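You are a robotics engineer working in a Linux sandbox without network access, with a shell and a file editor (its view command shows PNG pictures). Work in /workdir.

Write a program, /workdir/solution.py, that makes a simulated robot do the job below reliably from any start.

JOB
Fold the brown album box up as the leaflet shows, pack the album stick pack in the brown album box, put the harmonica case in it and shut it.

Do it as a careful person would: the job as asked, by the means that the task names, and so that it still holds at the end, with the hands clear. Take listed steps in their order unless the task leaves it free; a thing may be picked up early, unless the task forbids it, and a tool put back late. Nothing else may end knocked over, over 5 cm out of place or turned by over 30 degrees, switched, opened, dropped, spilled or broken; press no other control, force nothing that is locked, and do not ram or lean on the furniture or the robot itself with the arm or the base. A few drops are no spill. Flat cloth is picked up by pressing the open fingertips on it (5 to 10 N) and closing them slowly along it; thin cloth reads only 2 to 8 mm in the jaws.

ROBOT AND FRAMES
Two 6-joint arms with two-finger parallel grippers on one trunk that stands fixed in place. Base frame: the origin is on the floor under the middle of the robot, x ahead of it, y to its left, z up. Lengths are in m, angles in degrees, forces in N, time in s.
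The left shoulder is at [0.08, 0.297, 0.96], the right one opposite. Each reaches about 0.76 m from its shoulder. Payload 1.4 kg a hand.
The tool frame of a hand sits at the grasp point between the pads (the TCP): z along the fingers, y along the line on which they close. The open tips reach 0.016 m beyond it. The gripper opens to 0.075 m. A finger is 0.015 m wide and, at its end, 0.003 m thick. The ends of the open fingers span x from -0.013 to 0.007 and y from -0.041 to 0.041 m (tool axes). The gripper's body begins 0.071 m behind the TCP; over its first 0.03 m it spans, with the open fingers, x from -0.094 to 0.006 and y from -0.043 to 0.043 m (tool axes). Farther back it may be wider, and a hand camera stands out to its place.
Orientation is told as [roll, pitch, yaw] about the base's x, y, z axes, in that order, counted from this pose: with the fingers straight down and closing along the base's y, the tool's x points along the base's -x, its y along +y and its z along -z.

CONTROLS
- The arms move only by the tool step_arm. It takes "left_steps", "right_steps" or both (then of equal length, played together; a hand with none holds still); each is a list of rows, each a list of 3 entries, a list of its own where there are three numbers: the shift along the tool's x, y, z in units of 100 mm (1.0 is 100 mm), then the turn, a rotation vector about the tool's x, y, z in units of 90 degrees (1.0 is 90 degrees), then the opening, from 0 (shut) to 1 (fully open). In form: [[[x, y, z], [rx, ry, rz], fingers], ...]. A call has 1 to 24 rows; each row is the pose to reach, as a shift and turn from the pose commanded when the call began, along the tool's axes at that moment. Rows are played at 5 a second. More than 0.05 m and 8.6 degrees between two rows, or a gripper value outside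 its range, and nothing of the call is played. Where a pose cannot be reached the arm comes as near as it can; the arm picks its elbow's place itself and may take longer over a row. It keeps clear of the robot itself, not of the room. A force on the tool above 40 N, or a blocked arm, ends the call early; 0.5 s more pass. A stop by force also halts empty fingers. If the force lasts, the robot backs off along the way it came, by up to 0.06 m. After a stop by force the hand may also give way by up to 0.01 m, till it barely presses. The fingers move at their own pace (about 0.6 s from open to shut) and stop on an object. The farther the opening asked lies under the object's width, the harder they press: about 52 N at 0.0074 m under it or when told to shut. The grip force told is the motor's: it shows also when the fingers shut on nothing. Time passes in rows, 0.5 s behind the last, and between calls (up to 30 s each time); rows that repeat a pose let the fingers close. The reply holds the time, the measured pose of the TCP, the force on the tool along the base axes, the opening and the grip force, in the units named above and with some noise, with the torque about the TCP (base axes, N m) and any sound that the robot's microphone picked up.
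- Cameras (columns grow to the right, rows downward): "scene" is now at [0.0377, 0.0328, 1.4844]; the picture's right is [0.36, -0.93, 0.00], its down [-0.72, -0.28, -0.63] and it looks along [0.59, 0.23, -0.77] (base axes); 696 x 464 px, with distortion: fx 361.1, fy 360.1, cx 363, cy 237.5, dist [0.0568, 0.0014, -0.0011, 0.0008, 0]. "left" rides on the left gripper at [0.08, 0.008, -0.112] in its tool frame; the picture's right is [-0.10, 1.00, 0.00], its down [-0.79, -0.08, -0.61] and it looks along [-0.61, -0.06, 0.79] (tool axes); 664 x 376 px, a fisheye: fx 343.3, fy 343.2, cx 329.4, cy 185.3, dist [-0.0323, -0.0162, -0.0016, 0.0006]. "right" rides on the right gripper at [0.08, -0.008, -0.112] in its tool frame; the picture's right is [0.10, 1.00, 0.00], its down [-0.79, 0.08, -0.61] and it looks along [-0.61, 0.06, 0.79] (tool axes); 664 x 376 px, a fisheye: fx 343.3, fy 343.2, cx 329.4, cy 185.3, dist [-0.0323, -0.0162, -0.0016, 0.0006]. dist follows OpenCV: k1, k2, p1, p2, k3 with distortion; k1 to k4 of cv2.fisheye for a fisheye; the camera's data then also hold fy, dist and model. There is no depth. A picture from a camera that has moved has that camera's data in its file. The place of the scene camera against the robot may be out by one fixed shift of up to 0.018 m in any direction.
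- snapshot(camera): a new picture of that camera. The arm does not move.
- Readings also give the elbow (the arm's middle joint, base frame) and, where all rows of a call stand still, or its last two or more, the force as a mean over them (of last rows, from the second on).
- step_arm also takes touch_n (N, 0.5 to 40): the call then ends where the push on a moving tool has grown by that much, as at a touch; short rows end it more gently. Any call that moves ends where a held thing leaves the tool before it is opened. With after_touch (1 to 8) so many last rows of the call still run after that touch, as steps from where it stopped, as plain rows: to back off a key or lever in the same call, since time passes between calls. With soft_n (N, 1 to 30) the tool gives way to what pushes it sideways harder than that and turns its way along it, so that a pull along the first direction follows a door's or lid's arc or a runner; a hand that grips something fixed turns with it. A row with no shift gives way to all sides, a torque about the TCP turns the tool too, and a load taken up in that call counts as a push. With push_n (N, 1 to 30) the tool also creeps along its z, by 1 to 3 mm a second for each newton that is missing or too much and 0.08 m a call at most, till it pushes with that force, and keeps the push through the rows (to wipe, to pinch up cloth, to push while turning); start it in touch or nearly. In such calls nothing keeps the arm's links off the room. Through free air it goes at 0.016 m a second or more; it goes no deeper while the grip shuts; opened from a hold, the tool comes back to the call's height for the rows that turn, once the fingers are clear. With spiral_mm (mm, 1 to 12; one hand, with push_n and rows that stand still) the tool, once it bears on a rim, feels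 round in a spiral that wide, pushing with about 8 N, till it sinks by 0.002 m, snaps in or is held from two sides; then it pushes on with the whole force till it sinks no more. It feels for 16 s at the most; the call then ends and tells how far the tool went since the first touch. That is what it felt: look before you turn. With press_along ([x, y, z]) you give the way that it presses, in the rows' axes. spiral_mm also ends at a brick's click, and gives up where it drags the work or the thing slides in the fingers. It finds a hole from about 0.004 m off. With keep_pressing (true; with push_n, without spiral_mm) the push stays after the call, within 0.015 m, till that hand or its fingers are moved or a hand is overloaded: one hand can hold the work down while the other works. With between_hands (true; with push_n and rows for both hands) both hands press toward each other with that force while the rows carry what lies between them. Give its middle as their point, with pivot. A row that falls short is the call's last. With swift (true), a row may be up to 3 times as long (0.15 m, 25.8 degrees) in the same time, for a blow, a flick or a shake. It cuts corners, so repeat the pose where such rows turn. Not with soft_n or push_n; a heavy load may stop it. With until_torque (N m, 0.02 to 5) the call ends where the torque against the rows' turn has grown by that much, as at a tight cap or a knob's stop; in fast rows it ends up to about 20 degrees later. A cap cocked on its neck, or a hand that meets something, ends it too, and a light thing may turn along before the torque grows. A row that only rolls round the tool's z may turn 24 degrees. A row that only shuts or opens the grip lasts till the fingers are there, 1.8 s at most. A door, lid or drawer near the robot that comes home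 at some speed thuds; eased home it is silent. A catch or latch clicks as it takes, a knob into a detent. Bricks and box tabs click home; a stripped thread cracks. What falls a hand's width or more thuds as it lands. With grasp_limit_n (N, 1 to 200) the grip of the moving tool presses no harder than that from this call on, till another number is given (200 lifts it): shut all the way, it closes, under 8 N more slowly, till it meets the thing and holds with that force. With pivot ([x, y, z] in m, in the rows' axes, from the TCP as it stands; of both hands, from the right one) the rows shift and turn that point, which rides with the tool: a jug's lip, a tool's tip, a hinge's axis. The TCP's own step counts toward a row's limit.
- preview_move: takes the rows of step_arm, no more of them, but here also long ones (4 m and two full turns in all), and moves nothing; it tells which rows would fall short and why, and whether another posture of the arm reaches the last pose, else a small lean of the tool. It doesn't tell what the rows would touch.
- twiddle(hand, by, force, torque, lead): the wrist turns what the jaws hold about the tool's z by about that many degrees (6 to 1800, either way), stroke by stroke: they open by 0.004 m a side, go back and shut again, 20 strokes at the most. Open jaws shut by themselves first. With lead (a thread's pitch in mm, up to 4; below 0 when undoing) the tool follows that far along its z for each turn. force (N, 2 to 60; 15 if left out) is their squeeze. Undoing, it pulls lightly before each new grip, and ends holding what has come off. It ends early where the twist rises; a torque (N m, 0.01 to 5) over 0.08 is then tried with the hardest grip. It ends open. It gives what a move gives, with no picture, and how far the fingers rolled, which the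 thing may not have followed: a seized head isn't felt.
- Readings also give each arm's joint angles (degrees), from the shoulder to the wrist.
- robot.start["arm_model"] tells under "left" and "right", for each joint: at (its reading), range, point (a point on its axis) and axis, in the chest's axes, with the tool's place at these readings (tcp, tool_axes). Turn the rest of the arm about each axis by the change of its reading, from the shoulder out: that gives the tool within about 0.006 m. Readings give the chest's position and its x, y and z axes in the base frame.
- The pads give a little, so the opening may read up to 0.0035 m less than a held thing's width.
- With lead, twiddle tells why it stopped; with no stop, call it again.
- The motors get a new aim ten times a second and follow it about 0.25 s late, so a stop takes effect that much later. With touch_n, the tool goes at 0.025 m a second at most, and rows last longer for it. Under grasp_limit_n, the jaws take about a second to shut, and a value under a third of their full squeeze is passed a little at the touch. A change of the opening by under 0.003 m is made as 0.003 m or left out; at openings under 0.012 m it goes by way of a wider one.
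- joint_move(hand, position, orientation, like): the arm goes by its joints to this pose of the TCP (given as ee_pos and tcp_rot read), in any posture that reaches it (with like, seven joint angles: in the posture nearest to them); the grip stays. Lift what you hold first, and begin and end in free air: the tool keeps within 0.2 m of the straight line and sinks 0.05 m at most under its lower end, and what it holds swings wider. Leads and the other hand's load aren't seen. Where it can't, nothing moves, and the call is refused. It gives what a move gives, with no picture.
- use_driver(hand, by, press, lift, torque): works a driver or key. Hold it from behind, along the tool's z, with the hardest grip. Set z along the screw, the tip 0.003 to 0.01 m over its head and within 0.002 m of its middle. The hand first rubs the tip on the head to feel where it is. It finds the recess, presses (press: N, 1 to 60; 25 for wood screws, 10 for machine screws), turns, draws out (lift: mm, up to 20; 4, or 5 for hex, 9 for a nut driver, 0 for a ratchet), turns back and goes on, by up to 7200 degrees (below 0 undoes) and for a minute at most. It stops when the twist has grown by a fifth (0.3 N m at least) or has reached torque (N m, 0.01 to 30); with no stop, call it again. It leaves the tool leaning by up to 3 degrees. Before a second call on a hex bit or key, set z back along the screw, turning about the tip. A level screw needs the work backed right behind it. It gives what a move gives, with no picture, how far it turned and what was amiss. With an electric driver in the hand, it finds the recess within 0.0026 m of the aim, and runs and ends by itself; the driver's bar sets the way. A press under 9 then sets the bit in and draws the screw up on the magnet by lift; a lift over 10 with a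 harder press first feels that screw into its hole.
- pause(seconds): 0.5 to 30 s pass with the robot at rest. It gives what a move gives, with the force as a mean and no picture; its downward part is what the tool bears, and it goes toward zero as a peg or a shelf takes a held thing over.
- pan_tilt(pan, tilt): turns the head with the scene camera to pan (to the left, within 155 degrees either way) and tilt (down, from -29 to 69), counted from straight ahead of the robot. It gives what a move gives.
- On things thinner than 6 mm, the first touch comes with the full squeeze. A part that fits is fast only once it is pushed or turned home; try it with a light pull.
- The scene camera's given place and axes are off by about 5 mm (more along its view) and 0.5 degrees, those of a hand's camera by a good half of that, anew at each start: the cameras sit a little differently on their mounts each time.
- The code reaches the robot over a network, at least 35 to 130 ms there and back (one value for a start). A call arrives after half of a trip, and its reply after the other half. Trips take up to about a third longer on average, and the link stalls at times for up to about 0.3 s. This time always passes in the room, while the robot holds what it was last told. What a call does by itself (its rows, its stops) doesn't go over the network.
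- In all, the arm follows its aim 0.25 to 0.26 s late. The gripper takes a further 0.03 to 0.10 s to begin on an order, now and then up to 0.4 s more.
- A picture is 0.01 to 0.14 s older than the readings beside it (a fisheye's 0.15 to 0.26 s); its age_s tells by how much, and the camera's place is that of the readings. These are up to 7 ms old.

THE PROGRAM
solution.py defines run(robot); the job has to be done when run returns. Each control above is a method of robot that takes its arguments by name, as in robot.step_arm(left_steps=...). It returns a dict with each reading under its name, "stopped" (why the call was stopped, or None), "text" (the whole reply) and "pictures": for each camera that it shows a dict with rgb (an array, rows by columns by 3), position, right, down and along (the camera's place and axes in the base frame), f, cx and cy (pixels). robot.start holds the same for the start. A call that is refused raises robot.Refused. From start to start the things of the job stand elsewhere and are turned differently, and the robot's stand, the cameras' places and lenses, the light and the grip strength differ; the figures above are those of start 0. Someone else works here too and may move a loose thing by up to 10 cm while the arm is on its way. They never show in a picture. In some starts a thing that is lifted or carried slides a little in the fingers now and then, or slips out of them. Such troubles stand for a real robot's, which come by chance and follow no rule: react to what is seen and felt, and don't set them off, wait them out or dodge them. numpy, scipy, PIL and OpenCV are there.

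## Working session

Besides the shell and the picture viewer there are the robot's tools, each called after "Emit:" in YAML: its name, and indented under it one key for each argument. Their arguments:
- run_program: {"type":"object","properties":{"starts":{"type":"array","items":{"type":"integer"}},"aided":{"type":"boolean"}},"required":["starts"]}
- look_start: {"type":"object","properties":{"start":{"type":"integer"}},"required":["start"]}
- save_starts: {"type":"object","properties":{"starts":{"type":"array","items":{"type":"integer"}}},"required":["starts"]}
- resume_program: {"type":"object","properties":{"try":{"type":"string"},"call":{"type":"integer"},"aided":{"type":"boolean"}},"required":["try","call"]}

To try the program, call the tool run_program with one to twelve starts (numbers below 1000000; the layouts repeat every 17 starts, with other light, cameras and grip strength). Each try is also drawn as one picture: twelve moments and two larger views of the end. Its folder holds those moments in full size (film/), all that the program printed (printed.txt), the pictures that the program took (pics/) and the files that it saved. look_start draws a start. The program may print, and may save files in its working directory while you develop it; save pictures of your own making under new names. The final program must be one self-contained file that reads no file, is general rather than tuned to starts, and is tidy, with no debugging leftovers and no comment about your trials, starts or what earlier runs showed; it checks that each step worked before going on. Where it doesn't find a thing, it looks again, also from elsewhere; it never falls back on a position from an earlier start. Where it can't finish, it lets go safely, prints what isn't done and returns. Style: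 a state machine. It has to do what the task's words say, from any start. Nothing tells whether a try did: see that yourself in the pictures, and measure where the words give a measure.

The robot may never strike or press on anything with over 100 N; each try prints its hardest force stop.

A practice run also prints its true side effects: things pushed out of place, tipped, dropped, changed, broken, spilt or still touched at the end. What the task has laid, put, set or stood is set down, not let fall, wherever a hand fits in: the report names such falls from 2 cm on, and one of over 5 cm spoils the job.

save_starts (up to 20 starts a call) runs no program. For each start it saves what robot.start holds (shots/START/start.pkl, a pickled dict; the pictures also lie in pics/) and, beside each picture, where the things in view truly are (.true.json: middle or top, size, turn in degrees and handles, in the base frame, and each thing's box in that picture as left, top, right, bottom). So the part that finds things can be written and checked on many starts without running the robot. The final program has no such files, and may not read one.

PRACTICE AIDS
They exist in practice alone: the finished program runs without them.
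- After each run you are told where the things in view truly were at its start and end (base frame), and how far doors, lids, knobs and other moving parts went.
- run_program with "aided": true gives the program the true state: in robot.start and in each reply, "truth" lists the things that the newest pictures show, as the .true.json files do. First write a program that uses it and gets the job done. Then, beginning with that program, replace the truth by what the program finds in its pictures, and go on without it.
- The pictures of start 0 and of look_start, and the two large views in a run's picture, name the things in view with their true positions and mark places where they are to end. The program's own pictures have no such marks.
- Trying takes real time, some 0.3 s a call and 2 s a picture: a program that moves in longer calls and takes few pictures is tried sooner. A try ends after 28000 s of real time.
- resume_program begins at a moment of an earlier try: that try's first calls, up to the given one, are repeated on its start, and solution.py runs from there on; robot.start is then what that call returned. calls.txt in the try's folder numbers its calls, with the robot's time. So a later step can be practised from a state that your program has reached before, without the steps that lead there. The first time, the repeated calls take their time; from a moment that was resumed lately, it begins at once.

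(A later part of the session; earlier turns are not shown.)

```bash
    if OPT['mirror'] and 'box' in T:
        for k, v in tangles(T).items():
            if abs(A[k] - v) > 2.5 or not ok: belief.reset(belief.slot(k), v, 1)
        if ok and abs(belief.box - truepose(T) - D.setdefault('off', belief.box - truepose(T))).max() < 9: D['off'] = belief.box - truepose(T)
        elif 'off' in D: belief.reset(belief.part['box'], truepose(T) + D['off'], (1.5, 1.5, .5)); P('  box mirrored'); return True
    return ok
_find = Item.find
def _item_find(self, view, camera, table):
    ok = _find(self, view, camera, table); t = D['T'].get(self.name); b = D['rig'].belief
    if view.name != 'scene': dump_view(view, 'i', x=b.x.copy(), cov=b.cov.copy(), mount=b.mount, item=self.name, table=(table.place, table.turn))
    P('%d ITEM %s %s %s' % (D['n'], self.name[:5], view.name[0], 'no' if not ok else '%s %.0f' % (self.footing.place[:2] * 1e3, self.footing.turn)), 'true %s %.0f' % (np.array(t['centre']) * 1e3, t['yaw']) if t else '')
    return ok
Item.find = _item_find
_room = Bench.make_room
def _make_room(self, steps):
    t0 = time.process_time(); r = _room(self, steps); P('ROOM', [(a.hand[0], [getattr(x, 'name', x) for x in w], '%.0f' % role.best(self.site, [self.belief.box])[0]) for (a, w), role in zip(r, steps[0])], self.belief.box); return r
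Bench.make_room = _make_room
_place = Planner.place
def _placed(self, *a):
    t0 = time.process_time(); r = _place(self, *a); P('PLACE', a[1], '->', r[0], '%.0f' % r[1], 'cpu %.0f' % (time.process_time() - t0)); return r
Planner.place = _placed
class Saver(pickle.Pickler):
    def persistent_id(self, o):
        if isinstance(o, type) and globals().get(o.__name__) is o: return o.__name__
        if o is D['rig'].robot: return 'ROBOT'
        if o is D['rig'].reply: return 'REPLY'
        if isinstance(o, np.ndarray) and o.size > 2000 and len(o) != len(D['rig'].belief.x): return 'NONE'
def checkpoint(job, state):
    if getattr(job, 'overview', None) is not None: return
    f = io.BytesIO(); Saver(f).dump((job, state, {k: D[k] for k in ('n', 'shown', 'box', 'T')}, D.get('off'))); open('ck%04d.bin' % D['n'], 'wb').write(pickle.dumps((job.rig.reply['time'], job.rig.reply['left_ee_pos'], zlib.compress(f.getvalue()))))
def wrap_state(name):
    method = getattr(Job, name)
    def wrapped(self, attempt):
        if name == OPT['stop']: P('STOPPED before', name); raise SystemExit
        if self.planner: checkpoint(self, name)
        P('== %s %d call %d t=%.0f %s' % (name, attempt, D['n'], self.rig.reply['time'], ' '.join('%s=%.0f' % (short(k), v) for k, v in sorted(tangles(D['T']).items()) if abs(v) > 1.5) if not attempt else ''))
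        try: return method(self, attempt)
        except Trouble as t: P('TROUBLE', t); raise
    setattr(Job, name, wrapped)
for _n in Job.STATES: wrap_state(_n)
def run(robot):
    key = [k for k in CKS if abs(k[0] - robot.start['time']) < 0.15 and abs(k[1] - robot.start['left_ee_pos'][0]) < 0.001]
    try:
        if not key: job = Job(robot); D['rig'] = job.rig; D['T'].update(things(robot.start.get('truth'))); job.work()
        else:
            class Loader(pickle.Unpickler):
                def persistent_load(self, k): return robot if k == 'ROBOT' else robot.start if k == 'REPLY' else None if k == 'NONE' else globals()[k]
            old, state, d, off = Loader(io.BytesIO(zlib.decompress(base64.b64decode(CKS[key[0]])))).load(); D.update(d, rig=old.rig)
            if off is not None: D['off'] = off
            job = Job.__new__(Job); _init = Bench.__init__; Bench.__init__ = lambda *a: None; job.__init__(robot); Bench.__init__ = _init
            vars(job).update({k: v for k, v in vars(old).items() if k != 'steps'}); job.planner = Planner(job.site, job.belief.box); job.work(state)
        P('END t=%.0f' % job.rig.reply['time'], ' '.join('%s=%.0f' % (short(k), v) for k, v in sorted(tangles(D['T']).items())))
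    except SystemExit: P('EXIT')
    except Exception: P(traceback.format_exc()[-900:]); print('exception')
EOF
cat > embed.py <<'EOF'
"""embed.py RUN:CALL ... -> st.py with the checkpoints"""
import sys,glob,base64,pickle
o=''
for a in sys.argv[1:]:
    r,c=a.split(':'); run=sorted(glob.glob('/workdir/runs/%s*'%r) if '_' not in r else glob.glob('/workdir/runs/%s'%r.replace('_','_start')))[-1]
    t,p,b=pickle.load(open(f'{run}/ck{int(c):04d}.bin','rb')); o+='CKS[(%r, %r)] = %r\n'%(t,float(p[0]),base64.b64encode(b)); print(run.split('/')[-1],c,len(b))
open('/workdir/dev/st.py','w').write(o)
EOF
cat > mock.py <<'EOF'
"""Kinematic stand-in for the robot, with the card's strokes taken as done: python3 mock.py START [START...]"""
import sys,os,pickle,runpy,json,time,numpy as np,cv2
from scipy.spatial.transform import Rotation
sys.path.insert(0,'/workdir/dev')
from lay import truth,truepose
class Refused(Exception): pass
class Robot:
    Refused=Refused
    def __init__(s,n,G):
        s.G=G; s.n=n; s.scan=pickle.load(open(f'/workdir/dev/scans/{n}.pkl','rb')); st=s.st=s.scan['start']
        s.cmd={h:(np.array(st[h+'_ee_pos']),G['from_rpy'](st[h+'_tcp_rot'])) for h in('left','right')}; s.w={h:0.075 for h in s.cmd}; s.t=0; s.calls=0
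        s.start={'time':0,'text':'','stopped':None,**st}; s.start.pop('truth',0); s.bad=0; s.hold=0
    def reply(s):
        s.calls+=1; r=dict(stopped=None,text='',time=s.t,pictures={})
        for h,(p,R) in s.cmd.items(): r.update({h+'_ee_pos':p.tolist(),h+'_tcp_rot':Rotation.from_matrix(R@s.G['DOWN']).as_euler('xyz',degrees=True).tolist(),h+'_gripper_width':s.w[h],h+'_grip_force':0})
        return r
    def step_arm(s,left_steps=None,right_steps=None,**k):
        for h,rows in(('left',left_steps),('right',right_steps)):
            if not rows: continue
            json.dumps(rows); assert 1<=len(rows)<=24; p0,R0=s.cmd[h]; a,A=p0,R0; worst=(0,)
            for d,v,g in rows:
                p,R=p0+R0@np.array(d)/10,R0@s.G['rot'](np.array(v)*90); assert 0<=g<=1 and np.linalg.norm(p-a)<=0.05 and np.linalg.norm(s.G['rotvec'](A.T@R))<=8.6; a,A=p,R
                m=s.G['joint_room'](h,p,R)
                if m+2<worst[0]: worst=(m,s.G['inverse'](h,p,R)[0].round())
            if worst[0]: s.bad+=1; s.G['P']('MOCK: out of reach',s.calls+1,h,*worst)
            s.cmd[h]=(p,R); s.w[h]=g*0.075
        s.t+=0.6+0.2*len(left_steps or right_steps); return s.reply()
    def pause(s,seconds): s.t+=seconds+.6; return s.reply()
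    def pan_tilt(s,pan,tilt): s.t+=1; return s.reply()
    def snapshot(s,camera):
        return dict(s.reply(),pictures={camera:s.scan['views'][0][0] if camera=='scene' else s.st['pictures'][camera]})
def patch(G,r):
    def locate(b,v,unsure=None,**k): return True
    G['locate']=lambda *a,**k: True; G['Belief'].fit_fingers=lambda *a: True; G['OPT']['save']=False
    view=G['Rig'].view; G['Rig'].view=lambda s,n: view(s,n) if n=='scene' else s.call('snapshot',camera=n)
    def sight(s,item,arm,pose): s.travel(arm,pose); return True
    G['Job'].sight=sight; G['Packer'].holds=lambda *a: True
    touched=G['Bench'].touched
    def t(s,**u):
        touched(s,**u)
        if 'front' in u: s.front_done=1
        for k,v in u.items():
            if k.startswith('wing') and v[1]==85: s.belief.reset(s.belief.slot(k),90,1)
    G['Bench'].touched=t
    leave=G['Clicker'].leave
    def l(s,arm): leave(s,arm); arm.rig.clicks=2
    G['Clicker'].leave=l
    if os.environ.get('FAST'): G['Rig'].play=lambda s,plans,**o: fast(s,plans,G,r)
if __name__=='__main__':
    for n in sys.argv[1:]:
        d=f'/tmp/mock/{n}'; os.makedirs(d,exist_ok=True); os.chdir(d); os.system('rm -f *; cp /workdir/solution.py .'); t0=time.time()
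        G=runpy.run_path('solution.py'); G=G['run'].__globals__; r=Robot(int(n),G); patch(G,r); G['run'](r); print('mock',n,'time',round(r.t),'calls',r.calls,'oor',r.bad,'cpu',round(time.time()-t0))
EOF
./mk.sh && python3 -c "
import pickle; D=pickle.load(open('scans/0.pkl','rb')); print(D.keys(), D['start'].keys())" && time python3 mock.py 13; grep -v "^[0-9]" /tmp/mock/13/log.txt | cut -c1-170 | tail -60
```

```text
dict_keys(['start', 'views', 'truth']) dict_keys(['stopped', 'text', 'time', 'left_ee_pos', 'left_tcp_rot', 'left_contact_force', 'left_wrist_torque', 'left_gripper_width', 'left_grip_force', 'left_joint angles', 'left_elbow', 'right_ee_pos', 'right_tcp_rot', 'right_contact_force', 'right_wrist_torque', 'right_gripper_width', 'right_grip_force', 'right_joint angles', 'right_elbow', 'chest position', 'chest axes', 'head pan, tilt', 'truth', 'pictures', 'arm_model'])
The box is folded, packed and shut.
mock 13 time 716 calls 393 oor 0 cpu 8
== survey 0 call 0 t=0 
== calibrate 0 call 5 t=7 
== sides 0 call 22 t=39 
ROOM [('l', ['side L', 0, -1, 0], '25')] [424.7 241.   37.3]
== sides 1 call 32 t=54 
ROOM [('l', ['side L', 0, -1, 0], '25')] [424.7 241.   37.3]
== sides 2 call 40 t=67 
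ROOM [('l', ['side L', 0, -1, 0], '25')] [424.7 241.   37.3]
== sides 3 call 50 t=83 
ROOM [('l', ['side L', 0, -1, 0], '25')] [424.7 241.   37.3]
== sides 4 call 60 t=105 
PLACE [424.7 241.   37.3] -> [360.  180.   37.3] 23 cpu 1
ROOM [('l', ['side R', 0, 1, -10], '23')] [360.  180.   37.3]
== sides 5 call 80 t=135 
ROOM [('l', ['side R', 0, 1, -10], '23')] [360.  180.   37.3]
== sides 6 call 88 t=149 
ROOM [('l', ['side R', 0, 1, -10], '23')] [360.  180.   37.3]
== sides 7 call 98 t=165 
ROOM [('l', ['side R', 0, 1, -10], '23')] [360.  180.   37.3]
== sides 8 call 108 t=187 
== ears 0 call 108 t=187 
ROOM [('r', ['front ear L', -1, 0], '13')] [360.  180.   37.3]
== ears 1 call 120 t=221 
ROOM [('l', ['front ear R', 1, 40], '12')] [360.  180.   37.3]
== ears 2 call 132 t=255 
PLACE [360.  180.   37.3] -> [380.  180.   19.3] 12 cpu 1
ROOM [('l', ['back ear L', -1, 20], '12')] [380.  180.   19.3]
== ears 3 call 154 t=300 
ROOM [('l', ['back ear R', 1, 0], '25')] [380.  180.   19.3]
== ears 4 call 165 t=330 
== front 0 call 165 t=330 
ROOM [('l', ['side R', 28, -1, 0], '25'), ('r', [-1, 25], '19')] [380.  180.   19.3]
== click 0 call 214 t=408 
ROOM [('l', [270, 0], '25')] [380.  180.   19.3]
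== click 1 call 225 t=428 
== pack 0 call 225 t=428 
ROOM [('r', ['album stick pack', 0, 30], '23')] [380.  180.   19.3]
== pack 1 call 241 t=458 
== fetch 0 call 241 t=458 
== pack 2 call 250 t=485 
ROOM [('l', ['harmonica case', 180, 10], '24')] [380.  180.   19.3]
== pack 3 call 264 t=507 
== wings 0 call 264 t=507 
ROOM [('l', ['wing R', -15, 1, 0], '14')] [380.  180.   19.3]
== wings 1 call 276 t=525 
PLACE [380.  180.   19.3] -> [500.   80.   25.3] 21 cpu 0
ROOM [('l', ['wing L', 15, -1, 10], '21')] [500.   80.   25.3]
== wings 2 call 299 t=558 
ROOM [('l', ['flap', 0, 1, 0], '25')] [500.   80.   25.3]
== wings 3 call 311 t=577 
ROOM [('l', ['wing L', 15, -1, 10], '21')] [500.   80.   25.3]
== wings 4 call 324 t=604 
PLACE [500.   80.   25.3] -> [500.   80.   31.3] 20 cpu 0
ROOM [('l', ['wing R', -15, 1, -20], '20')] [500.   80.   31.3]
== wings 5 call 348 t=641 
== lid 0 call 348 t=641 
PLACE [500.   80.   31.3] -> [480.  100.   25.3] 19 cpu 0
ROOM [('l', [1, 0], '22'), ('r', [-1, 25], '19')] [480.  100.   25.3]
END t=716 
real	0m8.189s
user	0m8.153s
sys	0m0.176s
```

```bash
cd /workdir/dev; (python3 mock.py 0 1 2 3 4 5 6 7 8 > /tmp/a.txt & python3 mock.py 9 10 11 12 14 15 16 > /tmp/b.txt; wait); cat /tmp/a.txt /tmp/b.txt | cut -c1-150 | grep -v "^The box"; for n in $(seq 0 16); do echo "$n: $(grep -c PLACE /tmp/mock/$n/log.txt) $(grep -c '== fetch' /tmp/mock/$n/log.txt) $(grep ROOM /tmp/mock/$n/log.txt | grep -o "'[-0-9]*')" | tr -d "')" | tr '\n' ' ')"; done
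```

```text
mock 0 time 696 calls 391 oor 0 cpu 7
mock 1 time 750 calls 412 oor 0 cpu 9
mock 2 time 781 calls 409 oor 0 cpu 8
mock 3 time 788 calls 422 oor 0 cpu 7
Stopped, as there is no place for the box where the hands can work on it. Not done: turn the ears in; roll the front wall over the ears; press the fro
mock 4 time 264 calls 138 oor 0 cpu 4
mock 5 time 809 calls 433 oor 0 cpu 9
mock 6 time 701 calls 378 oor 0 cpu 7
mock 7 time 723 calls 407 oor 0 cpu 10
mock 8 time 714 calls 398 oor 0 cpu 7
mock 9 time 737 calls 399 oor 0 cpu 8
mock 10 time 661 calls 362 oor 1 cpu 8
mock 11 time 702 calls 383 oor 0 cpu 7
mock 12 time 685 calls 370 oor 0 cpu 7
mock 14 time 713 calls 373 oor 0 cpu 7
Stopped, as there is no place for the box where the hands can work on it. Not done: roll the front wall over the ears; press the front wall's tabs hom
mock 15 time 340 calls 171 oor 1 cpu 5
mock 16 time 744 calls 400 oor 1 cpu 9
0: 5 1 25 25 25 25 23 23 23 23 15 14 22 23 25 12 24 23 24 13 20 25 20 20 23 19 
1: 6 2 17 17 17 17 16 16 16 16 25 20 15 16 25 15 25 23 25 19 21 25 21 17 25 19 
2: 6 1 14 14 14 14 25 25 25 25 25 11 9 10 24 23 24 25 23 12 15 22 15 15 18 19 
3: 7 1 23 23 23 23 10 10 10 10 21 14 16 15 25 22 25 24 23 12 20 20 20 20 19 19 
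4: 2 0 13 13 13 13 18 18 18 18 24 12 
5: 8 1 14 14 14 14 18 18 18 18 25 17 19 14 25 24 25 24 24 18 19 20 19 23 17 19 
6: 4 0 12 12 12 12 15 15 15 15 25 10 25 18 23 13 25 23 15 23 13 20 13 23 25 17 
7: 7 0 23 23 23 23 14 14 14 14 25 12 25 20 24 19 24 23 20 16 14 23 14 19 25 17 
8: 6 0 11 11 11 11 14 14 14 14 20 15 9 14 25 22 25 24 23 21 14 20 14 21 21 20 
9: 5 2 20 20 20 20 22 22 22 22 18 10 21 19 25 19 24 23 25 22 15 25 15 20 23 18 
10: 3 0 23 23 23 23 12 12 12 12 15 15 24 25 25 18 25 24 22 8 11 23 11 8 16 25 
11: 4 1 19 19 19 19 25 25 25 25 22 7 9 23 25 20 24 23 25 19 14 25 14 20 25 19 
12: 4 1 14 14 14 14 21 21 21 21 19 10 5 14 25 19 24 23 24 23 16 13 16 23 15 19 
13: 5 1 25 25 25 25 23 23 23 23 13 12 12 25 25 19 25 23 24 14 21 25 21 20 22 19 
14: 3 1 18 18 18 18 20 20 20 20 25 14 16 15 24 23 22 24 18 11 13 23 13 9 21 19 
15: 3 0 25 25 25 25 15 15 15 15 25 16 8 21 
16: 6 0 10 10 10 10 20 20 20 20 25 12 25 16 20 11 25 23 22 8 16 23 16 23 25 17 
```

```bash
cd /workdir/dev; for n in 4 15; do grep -E "PLACE|ROOM|TROUB|MOCK" /tmp/mock/$n/log.txt | uniq | cut -c1-150; done; for n in 10 16; do grep -A1 MOCK /tmp/mock/$n/log.txt; done
cat > /tmp/t.py <<'EOF'
import sys; sys.path.insert(0,'/workdir/dev')
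from lib import *
import glob
def load(path):
    t,p,b=pickle.load(open(path,'rb'))
    class Loader(pickle.Unpickler):
        def persistent_load(self,k): return None if k in('ROBOT','REPLY','NONE') else globals()[k]
    old=Loader(io.BytesIO(zlib.decompress(b))).load()[0]
    job=Job.__new__(Job); i=Bench.__init__; Bench.__init__=lambda *a:None; job.__init__(None); Bench.__init__=i
    vars(job).update({k:v for k,v in vars(old).items() if k!='steps'}); job.planner=Planner(job.site,job.belief.box); return job
ims=[]
for n,step in((4,'back ear L'),(15,'front')):
    job=load(sorted(glob.glob(f'/tmp/mock/{n}/ck*'))[-1]); pl=job.planner; F=CARD.frames((0,0,0),job.belief.angles())
    fit=pl.fit(pl.boxes,F,job.loose); r=np.min([pl.chart(x) for x in job.steps[step]],0); ok=(fit>6)&(r>5)
    print(n,job.belief.box,pl.fit(np.array([job.belief.box]),F,job.loose),len(pl.boxes),ok.sum(),pl.boxes[ok].min(0) if ok.any() else 0,pl.boxes[ok].max(0) if ok.any() else 0)
    ch=Chart((0.45,0.15),0.6,0.003); im=np.full((*ch.shape,3),255,np.uint8)
    def draw(pts,c): cv2.polylines(im,[cv2.convexHull(np.round((np.array(pts)[:,:2]-ch.middle)/ch.cell+ch.count).astype(np.int32))],True,c,1)
    draw(job.site.table.world(rectangle(*TABLE_SIZE)),(0,160,0)); draw(job.site.leaflet.world(LEAFLET),(0,0,255)); draw(rectangle(.336,.86),(0,0,0))
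    for s in CARD.slabs(job.belief.frames()): draw(s,(0,100,200))
    for i in job.loose: draw(i.corners(),(255,0,0))
    for b in pl.boxes[ok]: draw([(b[0]/1e3,b[1]/1e3),(b[0]/1e3-0.01*sin(b[2]),b[1]/1e3+0.01*cos(b[2]))],(255,0,255))
    ims.append(im.transpose(1,0,2)[::-1,::-1])
cv2.imwrite('/tmp/m.png',np.hstack(ims))
EOF
python3 /tmp/t.py
```

```text
ROOM [('l', ['side L', -25, -1, -10], '13')] [348.6 146.6  53.3]
ROOM [('l', ['side R', 0, 1, -20], '18')] [348.6 146.6  53.3]
ROOM [('r', ['front ear L', -1, 0], '24')] [348.6 146.6  53.3]
PLACE [348.6 146.6  53.3] -> [300.  120.   23.3] 12 cpu 1
ROOM [('l', ['front ear R', 1, 40], '12')] [300.  120.   23.3]
PLACE [300.  120.   23.3] -> [380.  180.   47.3] -5 cpu 0
TROUBLE there is no place for the box where the hands can work on it
ROOM [('l', ['side L', 0, -1, 0], '25')] [410.8  67.3  44.2]
ROOM [('l', ['side R', 0, 1, -10], '15')] [410.8  67.3  44.2]
ROOM [('r', ['front ear L', -1, 0], '25')] [410.8  67.3  44.2]
PLACE [410.8  67.3  44.2] -> [400.   20.  110.2] 16 cpu 1
ROOM [('l', ['front ear R', -1, 0], '16')] [400.   20.  110.2]
ROOM [('l', ['back ear L', 1, 0], '8')] [400.   20.  110.2]
MOCK: out of reach 142 left -5.366292312936537 [-54.  78.  14.  93.  89.  16.]
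PLACE [400.   20.  110.2] -> [420.   20.  110.2] 21 cpu 0
ROOM [('l', ['back ear R', -1, 40], '21')] [420.   20.  110.2]
PLACE [420.   20.  110.2] -> [400.   20.  104.2] -171 cpu 0
TROUBLE there is no place for the box where the hands can work on it
MOCK: out of reach 256 left -14.72056275569642 [  0.  84.  14. 103.  68.  95.]
256 scoop L B(-6,16) A(49,-5) th-21 w59
MOCK: out of reach 270 left -12.550858890852325 [  10.   84.   14.  101.  114. -101.]
270 scoop L B(-7,16) A(48,-5) th-21 w59
4 [300.  120.   23.3] [20.2] 1248 0 0 0
15 [420.   20.  110.2] [7.4] 3365 27 [340.   20.   44.2] [380.  200.   50.2]
```

View /tmp/m.png

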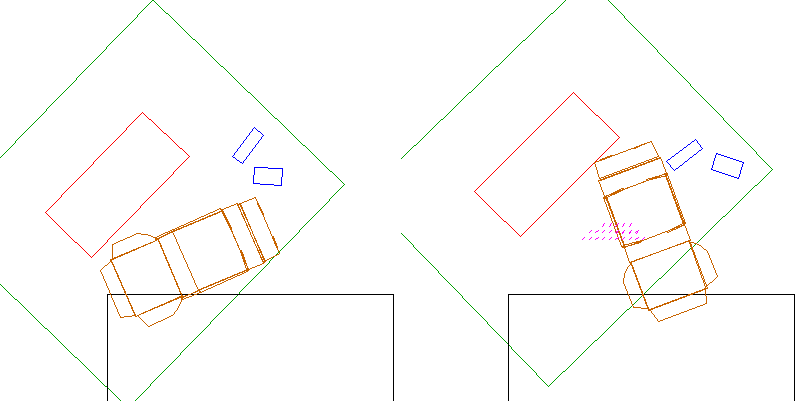

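```bash
cd /workdir/dev; cat > ck.py <<'EOF'
import sys; sys.path.insert(0,'/workdir/dev')
from lib import *
import glob
def load(path):
    t,p,b=pickle.load(open(path,'rb'))
    class Loader(pickle.Unpickler):
        def persistent_load(self,k): return None if k in('ROBOT','REPLY','NONE') else globals()[k]
    old=Loader(io.BytesIO(zlib.decompress(b))).load()[0]
    job=Job.__new__(Job); i=Bench.__init__; Bench.__init__=lambda *a:None; job.__init__(None); Bench.__init__=i
    vars(job).update({k:v for k,v in vars(old).items() if k!='steps'}); job.planner=Planner(job.site,job.belief.box); return job
EOF
cat > /tmp/t.py <<'EOF'
from ck import *
job=load(sorted(glob.glob('/tmp/mock/4/ck*'))[-1]); pl=job.planner; F=CARD.frames((0,0,0),job.belief.angles())
for psi in (10,25,40,55,70):
    xs=np.arange(500,270,-20.); ys=np.arange(200,-70,-20.); B=np.array([(x,y,psi) for x in xs for y in ys])
    r=np.max(list(job.steps['back ear L'][0].ratings(job.site,B).values()),0).reshape(len(xs),-1); f=pl.fit(B,F,job.loose).reshape(len(xs),-1)>6; f0=pl.fit(B,F,[]).reshape(len(xs),-1)>6
    print('psi',psi)
    for x,a,b,c in zip(xs,r,f,f0):
        if c.any(): print(int(x),' '.join(('%3.0f%s'%(max(v,-99),'*' if k else '+')) if k0 else '   .' for v,k,k0 in zip(a,b,c)))
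print(job.site.table.place,job.site.table.turn,job.site.leaflet.place,job.site.leaflet.turn)
EOF
python3 /tmp/t.py 2>&1 || PYTHONPATH=. python3 /tmp/t.py
```

```text
Traceback (most recent call last):
  File "/tmp/t.py", line 1, in <module>
    from ck import *
ModuleNotFoundError: No module named 'ck'Traceback (most recent call last):
  File "/tmp/t.py", line 1, in <module>
    from ck import *
  File "/workdir/dev/ck.py", line 2, in <module>
    from lib import *
  File "/workdir/dev/lib.py", line 5, in <module>
    import cv2
ModuleNotFoundError: No module named 'cv2'
```

```bash
cd /workdir/dev; cp /tmp/t.py t.py; python3 t.py
```

```text
psi 10
psi 25
500    .    .    .    .    .    .    .    .    .    .    .    .    .  25+
480    .    .    .    .    .    .    .    .    .    .    .    .  25+  25+
460    .    .    .    .    .    .    .    .    .    .    .  25+  25+  25+
440    .    .    .    .    .    .    .    .    .    .  25+  25+  25+    .
420    .    .    .    .    .    .    .    .    .  25+  25+  25+    .    .
400    .    .    .    .    .    .    .    .  20+  24+  24+    .    .    .
380    .    .    .    .    .    .    .   9+   9+   9+    .    .    .    .
360    .    .    .    .    .    . -10+ -10+ -10+    .    .    .    .    .
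340    .    .    .    .    . -16* -16* -16*    .    .    .    .    .    .
320    .    .    .    . -36* -36* -36*    .    .    .    .    .    .    .
300    .    .    . -51* -51* -51*    .    .    .    .    .    .    .    .
psi 40
500    .    .    .    .    .    .    .    .    .  15+  25+  25+  25+  25+
480    .    .    .    .    .    .    .    .  13+  25+  25+  25+  25+  25+
460    .    .    .    .    .    .    .  10+  24+  25+  25+  25+  25+  25+
440    .    .    .    .    .    .   7+  22+  25+  25+  25+  25+  25+  25+
420    .    .    .    .    .   2+  18+  22+  22+  22+  22+  22+  22+    .
400    .    .    .    .  -4+   7+  19+  22+  22+  22+  22+  22+    .    .
380    .    .    .  -2+   0+   5+   5+   5+   5+   5+   5+    .    .    .
360    .    . -13* -13* -13+ -13+ -13+ -13+ -13+ -13+    .    .    .    .
340    . -33* -33* -33* -33* -33+ -32+ -29+ -27+    .    .    .    .    .
psi 55
500    .    .    .    .    . -20+  -5+   8+  22+  25+  24+  24+  24+  24+
480    .    .    .    . -19+  -8+   8+  23+  25+  25+  25+  24+  24+  24+
460    .    .    .    . -13+   4+  20+  25+  25+  25+  25+  25+  24+  24+
440    .    .    . -18+  -2+  15+  24+  24+  24+  24+  24+  24+  24+  24+
420    .    . -18+  -8+   7+  21+  22+  22+  22+  22+  22+  22+  22+    .
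400    . -17* -15+   2+   7+   7+   7+   7+   7+   7+   7+   7+    .    .
380 -14* -20* -11+ -11+ -11+ -11+ -11+ -11+ -11+ -11+ -11+    .    .    .
psi 70
500    .    .    .    .    .    .   2+  14+  23+  24+  22+  22+  22+  22+
480    .    .    .    .    .   3+  15+  24+  24+  24+  24+  22+  22+  22+
460    .    .    .    .    .  16+  24+  24+  24+  24+  24+  24+  22+  22+
440    .    .    .    .  14+  24+  24+  24+  24+  24+  24+  24+  24+    .
420    .    .    .    .  21+  21+  21+  21+  21+  21+  21+  21+    .    .
400    .    .    .   3+   3+   3+   3+   3+   3+   3+   3+    .    .    .
[0.4 0.3 0.7] 46.0 [0.4 0.3 0.7] 46.0
```

```bash
cd /workdir/dev; python3 - <<'EOF'
p='src/60_plan.py'; s=open(p).read()
i=s.index('    def place(self')
s=s[:i]+'''    def route(self, steps, box, angles, items):
        """A way to slide the box to the place that is best for these steps, and how well the first goes there."""
        frames, scale = CARD.frames((0, 0, 0), angles), (1, 1, 3.3)
        fit = self.fit(self.boxes, frames, items)
        least = min(self.fit(np.array([box]), frames, items)[0] - 2, 4)

        def line(a, b):
            return np.linspace(a, b, 2 + int(np.linalg.norm((b - a) * scale) / 20))

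        def is_free(a, b):
            return self.fit(line(a, b), frames, items).min() >= least

        free = fit > 6
        boxes, value = np.vstack([self.boxes[free], box]), 0
        apart = cdist(boxes * scale, boxes * scale).astype(np.float32)
        for step in steps[::-1]:
            rating = np.min([self.chart(role)[free] for role in step], 0)
            worth = np.interp(rating, (0, 8, 18), (-150, -8, 0)) + value
            value = np.maximum(worth, (worth - 15 - apart[:-1, :-1] / 15).max(1, initial=-1e6))
        links = np.where(apart < 36, apart + 0.01, 0)
        links[-1] = links[:, -1] = 0
        for i in np.argsort(apart[-1, :-1])[:30]:
            links[-1, i] = (apart[-1, i] + 0.01) * is_free(box, boxes[i])
        lengths, before = dijkstra(csr_matrix(links), indices=len(boxes) - 1, return_predecessors=True)
        worth = worth + np.minimum(fit[free], 24) / 4 - lengths[:-1] / 15
        if not np.isfinite(worth).any():
            return [box], -1
        chain = [np.argmax(worth)]
        while before[chain[-1]] >= 0:
            chain.append(before[chain[-1]])
        promised, way = rating[chain[0]], [box]
        while len(chain) > 1:
            k = next((k for k, i in enumerate(chain[:-1]) if is_free(way[-1], boxes[i])), len(chain) - 2)
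            way, chain = way + list(line(way[-1], boxes[chain[k]])[1:]), chain[:k + 1]
        return way, promised
'''
s=s.replace("np.arange(260, 640, 20.0), np.arange(-160, 340, 20.0),\n                                      box[2] + np.arange(-66, 67, 6))","np.arange(280, 620, 20.0), np.arange(-120, 320, 20.0),\n                                      box[2] + np.arange(-54, 55, 6))")
open(p,'w').write(s)
p='src/10_geom.py'; s=open(p).read()
s=s.replace("from scipy.spatial import cKDTree\n","from scipy.sparse import csr_matrix\nfrom scipy.sparse.csgraph import dijkstra\nfrom scipy.spatial import cKDTree\nfrom scipy.spatial.distance import cdist\n")
open(p,'w').write(s)
p='src/65_bench.py'; s=open(p).read()
i=s.index('    def slide_box')
s=s[:i]+'''    def slide_box(self, route):
        """Slides the box along a route, as far as one grip takes it."""
        kind = WallHolder if min(self.angle("side L"), self.angle("side R")) > 75 else Dragger
        for count in range(len(route), 1, -1):
            rating, hand, way = Role(ROOT, kind, *kind.WAYS).best(self.site, route[:count])
            if rating > 4:
                break
        else:
            raise Trouble("the box is out of reach")
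        arm = self.call_on(hand)
        grip = self.get_ready(arm, kind, way)
        if np.linalg.norm((self.belief.box - route[0]) * (1, 1, 3)) > 25:
            return
        grip.take(arm)
        stops = route[:count] + np.linspace(self.belief.box - route[0], 0, count)
        grips = [kind(CARD.frames(stop, self.belief.angles()), *way) for stop in stops[1:]]
        poses = [grip.moving(unit(step * (1, 1, 0))) for grip, step in zip(grips, np.diff(stops, axis=0))]
        arm.glide(*poses, speed=0.1, spin=30)
        for _ in range(2):
            self.rig.follow({arm: poses[-1]})
        arm.lead = np.zeros(3)
        grips[-1].leave(arm)
        self.belief.reset(self.belief.part["box"], stops[-1], (5, 5, 3))
        self.touched()
        self.get_ready(arm, kind, way)

    def route_for(self, steps):
        return self.planner.route(steps, self.belief.box, self.belief.angles(), self.loose)

    def make_room(self, steps):
        """Slides the box, if need be, till the first of the steps can be done; gives each role's arm and way."""
        for tried in range(6):
            best = [role.best(self.site, [self.belief.box]) for role in steps[0]]
            rating = min(b[0] for b in best)
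            if rating < 7:
                route, promised = self.route_for(steps)
            if rating >= 7 or rating > 2 and (tried > 2 or promised < rating + 4):
                self.call_on(*[hand for _, hand, _ in best])
                return [(self.arms[hand], way) for _, hand, way in best]
            if promised < 3:
                break
            self.slide_box(route)
        raise Trouble("there is no place for the box where the hands can work on it")
'''
s=s.replace('''    def obstacles(self''','''    def angle(self, crease):
        return self.belief.angles()[crease]

    def obstacles(self''')
open(p,'w').write(s)
p='src/70_job.py'; s=open(p).read()
s=s.replace('''    def angle(self, crease):
        return self.belief.angles()[crease]

''','')
s=s.replace('''                (arm, way), = self.make_room(self.ahead(crease))
                self.look(arm, EarT''','''                if crease.startswith("back") and self.angle("front") < 45 and self.route_for(self.ahead(crease))[1] < 6:
                    continue        # there is room for this ear only once the front is folded
                (arm, way), = self.make_room(self.ahead(crease))
                self.look(arm, EarT''').replace('''                return "ears"
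        return "front"
''','''                return "ears"
        return "front" if self.angle("front") < 45 else "pack"
''').replace('''(86, 94), 1)
            return "pack"''','''(86, 94), 1)
            return "ears"''').replace('"turn the ears in", 13','"turn the ears in", 14')
open(p,'w').write(s)
p='src/50_strokes.py'; s=open(p).read()
s=s.replace('''        return [self.vantage(), self.toe((self.length + 8, 0), -18, 60, press=3), self.heel(22, 0, WIDE, press=self.PRESS),
                self.heel(22, self.top - 6, 70, press=self.PRESS), self.heel(45, self.top, 35, press=self.PRESS)]
''','''        return [self.vantage(), self.toe((self.length, 55), -20, 60), self.toe((self.length + 8, 0), -20, 60, press=3),
                self.heel(22, 0, WIDE, press=self.PRESS), self.heel(22, self.top - 6, 70, press=self.PRESS),
                self.heel(45, self.top, 35, press=self.PRESS)]
''').replace("return [self.vantage(0), self.pose(0, 45, 0, self.first)] + [","return [self.vantage(0), self.pose(85, 30, 45), self.pose(0, 45, 0, self.first)] + [")
open(p,'w').write(s)
s=open('dbg.py').read().replace('Planner.place','Planner.route').replace("'->', r[0],","'->', r[0][-1], len(r[0]),")
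open('dbg.py','w').write(s)
EOF
cat > mockall.sh <<'EOF'
cd /workdir/dev; (python3 mock.py 0 1 2 3 4 5 6 7 8 > /tmp/a.txt & python3 mock.py 9 10 11 12 13 14 15 16 > /tmp/b.txt; wait); cat /tmp/a.txt /tmp/b.txt | cut -c1-100 | grep -v "^The box\|^mock"; for n in $(seq 0 16); do echo "$(grep -h "^mock $n " /tmp/a.txt /tmp/b.txt | cut -d' ' -f2,4,8,10): s$(grep -c 'take\b' /tmp/mock/$n/log.txt) f$(grep -c '== fetch' /tmp/mock/$n/log.txt) $(grep ROOM /tmp/mock/$n/log.txt | uniq | grep -o "'[-0-9]*')" | tr -d "')" | tr '\n' ' ')"; done
EOF
./mk.sh; bash mockall.sh
```

```text
0 692 0 8: s18 f1 25 18 15 16 22 23 25 12 24 23 24 12 19 25 19 19 17 19 
1 734 0 9: s18 f2 18 18 19 8 15 25 25 20 25 23 25 10 17 23 17 18 25 20 
2 765 0 8: s18 f1 22 8 10 10 9 10 24 23 24 25 23 8 22 21 22 12 25 19 
3 757 0 8: s20 f1 23 20 20 9 21 7 25 24 25 25 24 17 19 20 19 19 19 19 
4 720 0 6: s18 f0 10 15 16 12 16 25 24 25 14 23 23 7 17 23 17 17 22 19 
5 786 0 8: s22 f1 18 22 25 10 16 10 24 24 25 24 24 18 19 20 19 20 22 19 
6 741 0 8: s22 f0 12 19 25 17 25 19 24 19 22 23 20 15 17 20 17 19 25 19 
7 715 0 10: s20 f0 25 19 25 9 25 24 25 19 25 23 17 18 13 23 13 20 25 19 
8 737 0 7: s20 f0 19 20 20 17 9 14 25 22 24 24 23 9 18 23 18 20 15 19 
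9 733 0 8: s18 f2 20 19 15 16 21 19 25 19 24 23 25 16 22 24 22 19 23 18 
10 669 0 8: s16 f0 23 19 19 10 17 25 25 20 25 24 22 8 16 25 16 10 24 19 
11 698 0 8: s16 f1 19 23 19 15 22 21 25 20 24 23 24 14 18 25 18 18 7 17 
12 722 0 8: s16 f1 11 20 14 10 5 14 25 19 24 23 24 18 23 23 23 9 25 19 
13 710 0 7: s18 f1 25 20 14 16 22 25 25 19 24 23 24 8 18 25 18 18 22 19 
14 716 0 7: s16 f1 18 20 17 15 8 14 25 22 24 24 24 16 22 23 22 13 24 19 
15 763 0 7: s20 f1 24 11 23 9 12 8 24 23 25 25 24 18 20 20 20 20 19 19 
16 746 2 9: s22 f0 10 18 25 18 25 19 24 18 22 23 18 20 16 21 16 19 25 19 
```

```bash
cd /workdir/dev; echo "OPT.update(mirror=True)" > o.py; ./mk.sh o.py
```

```text
(no output)
```

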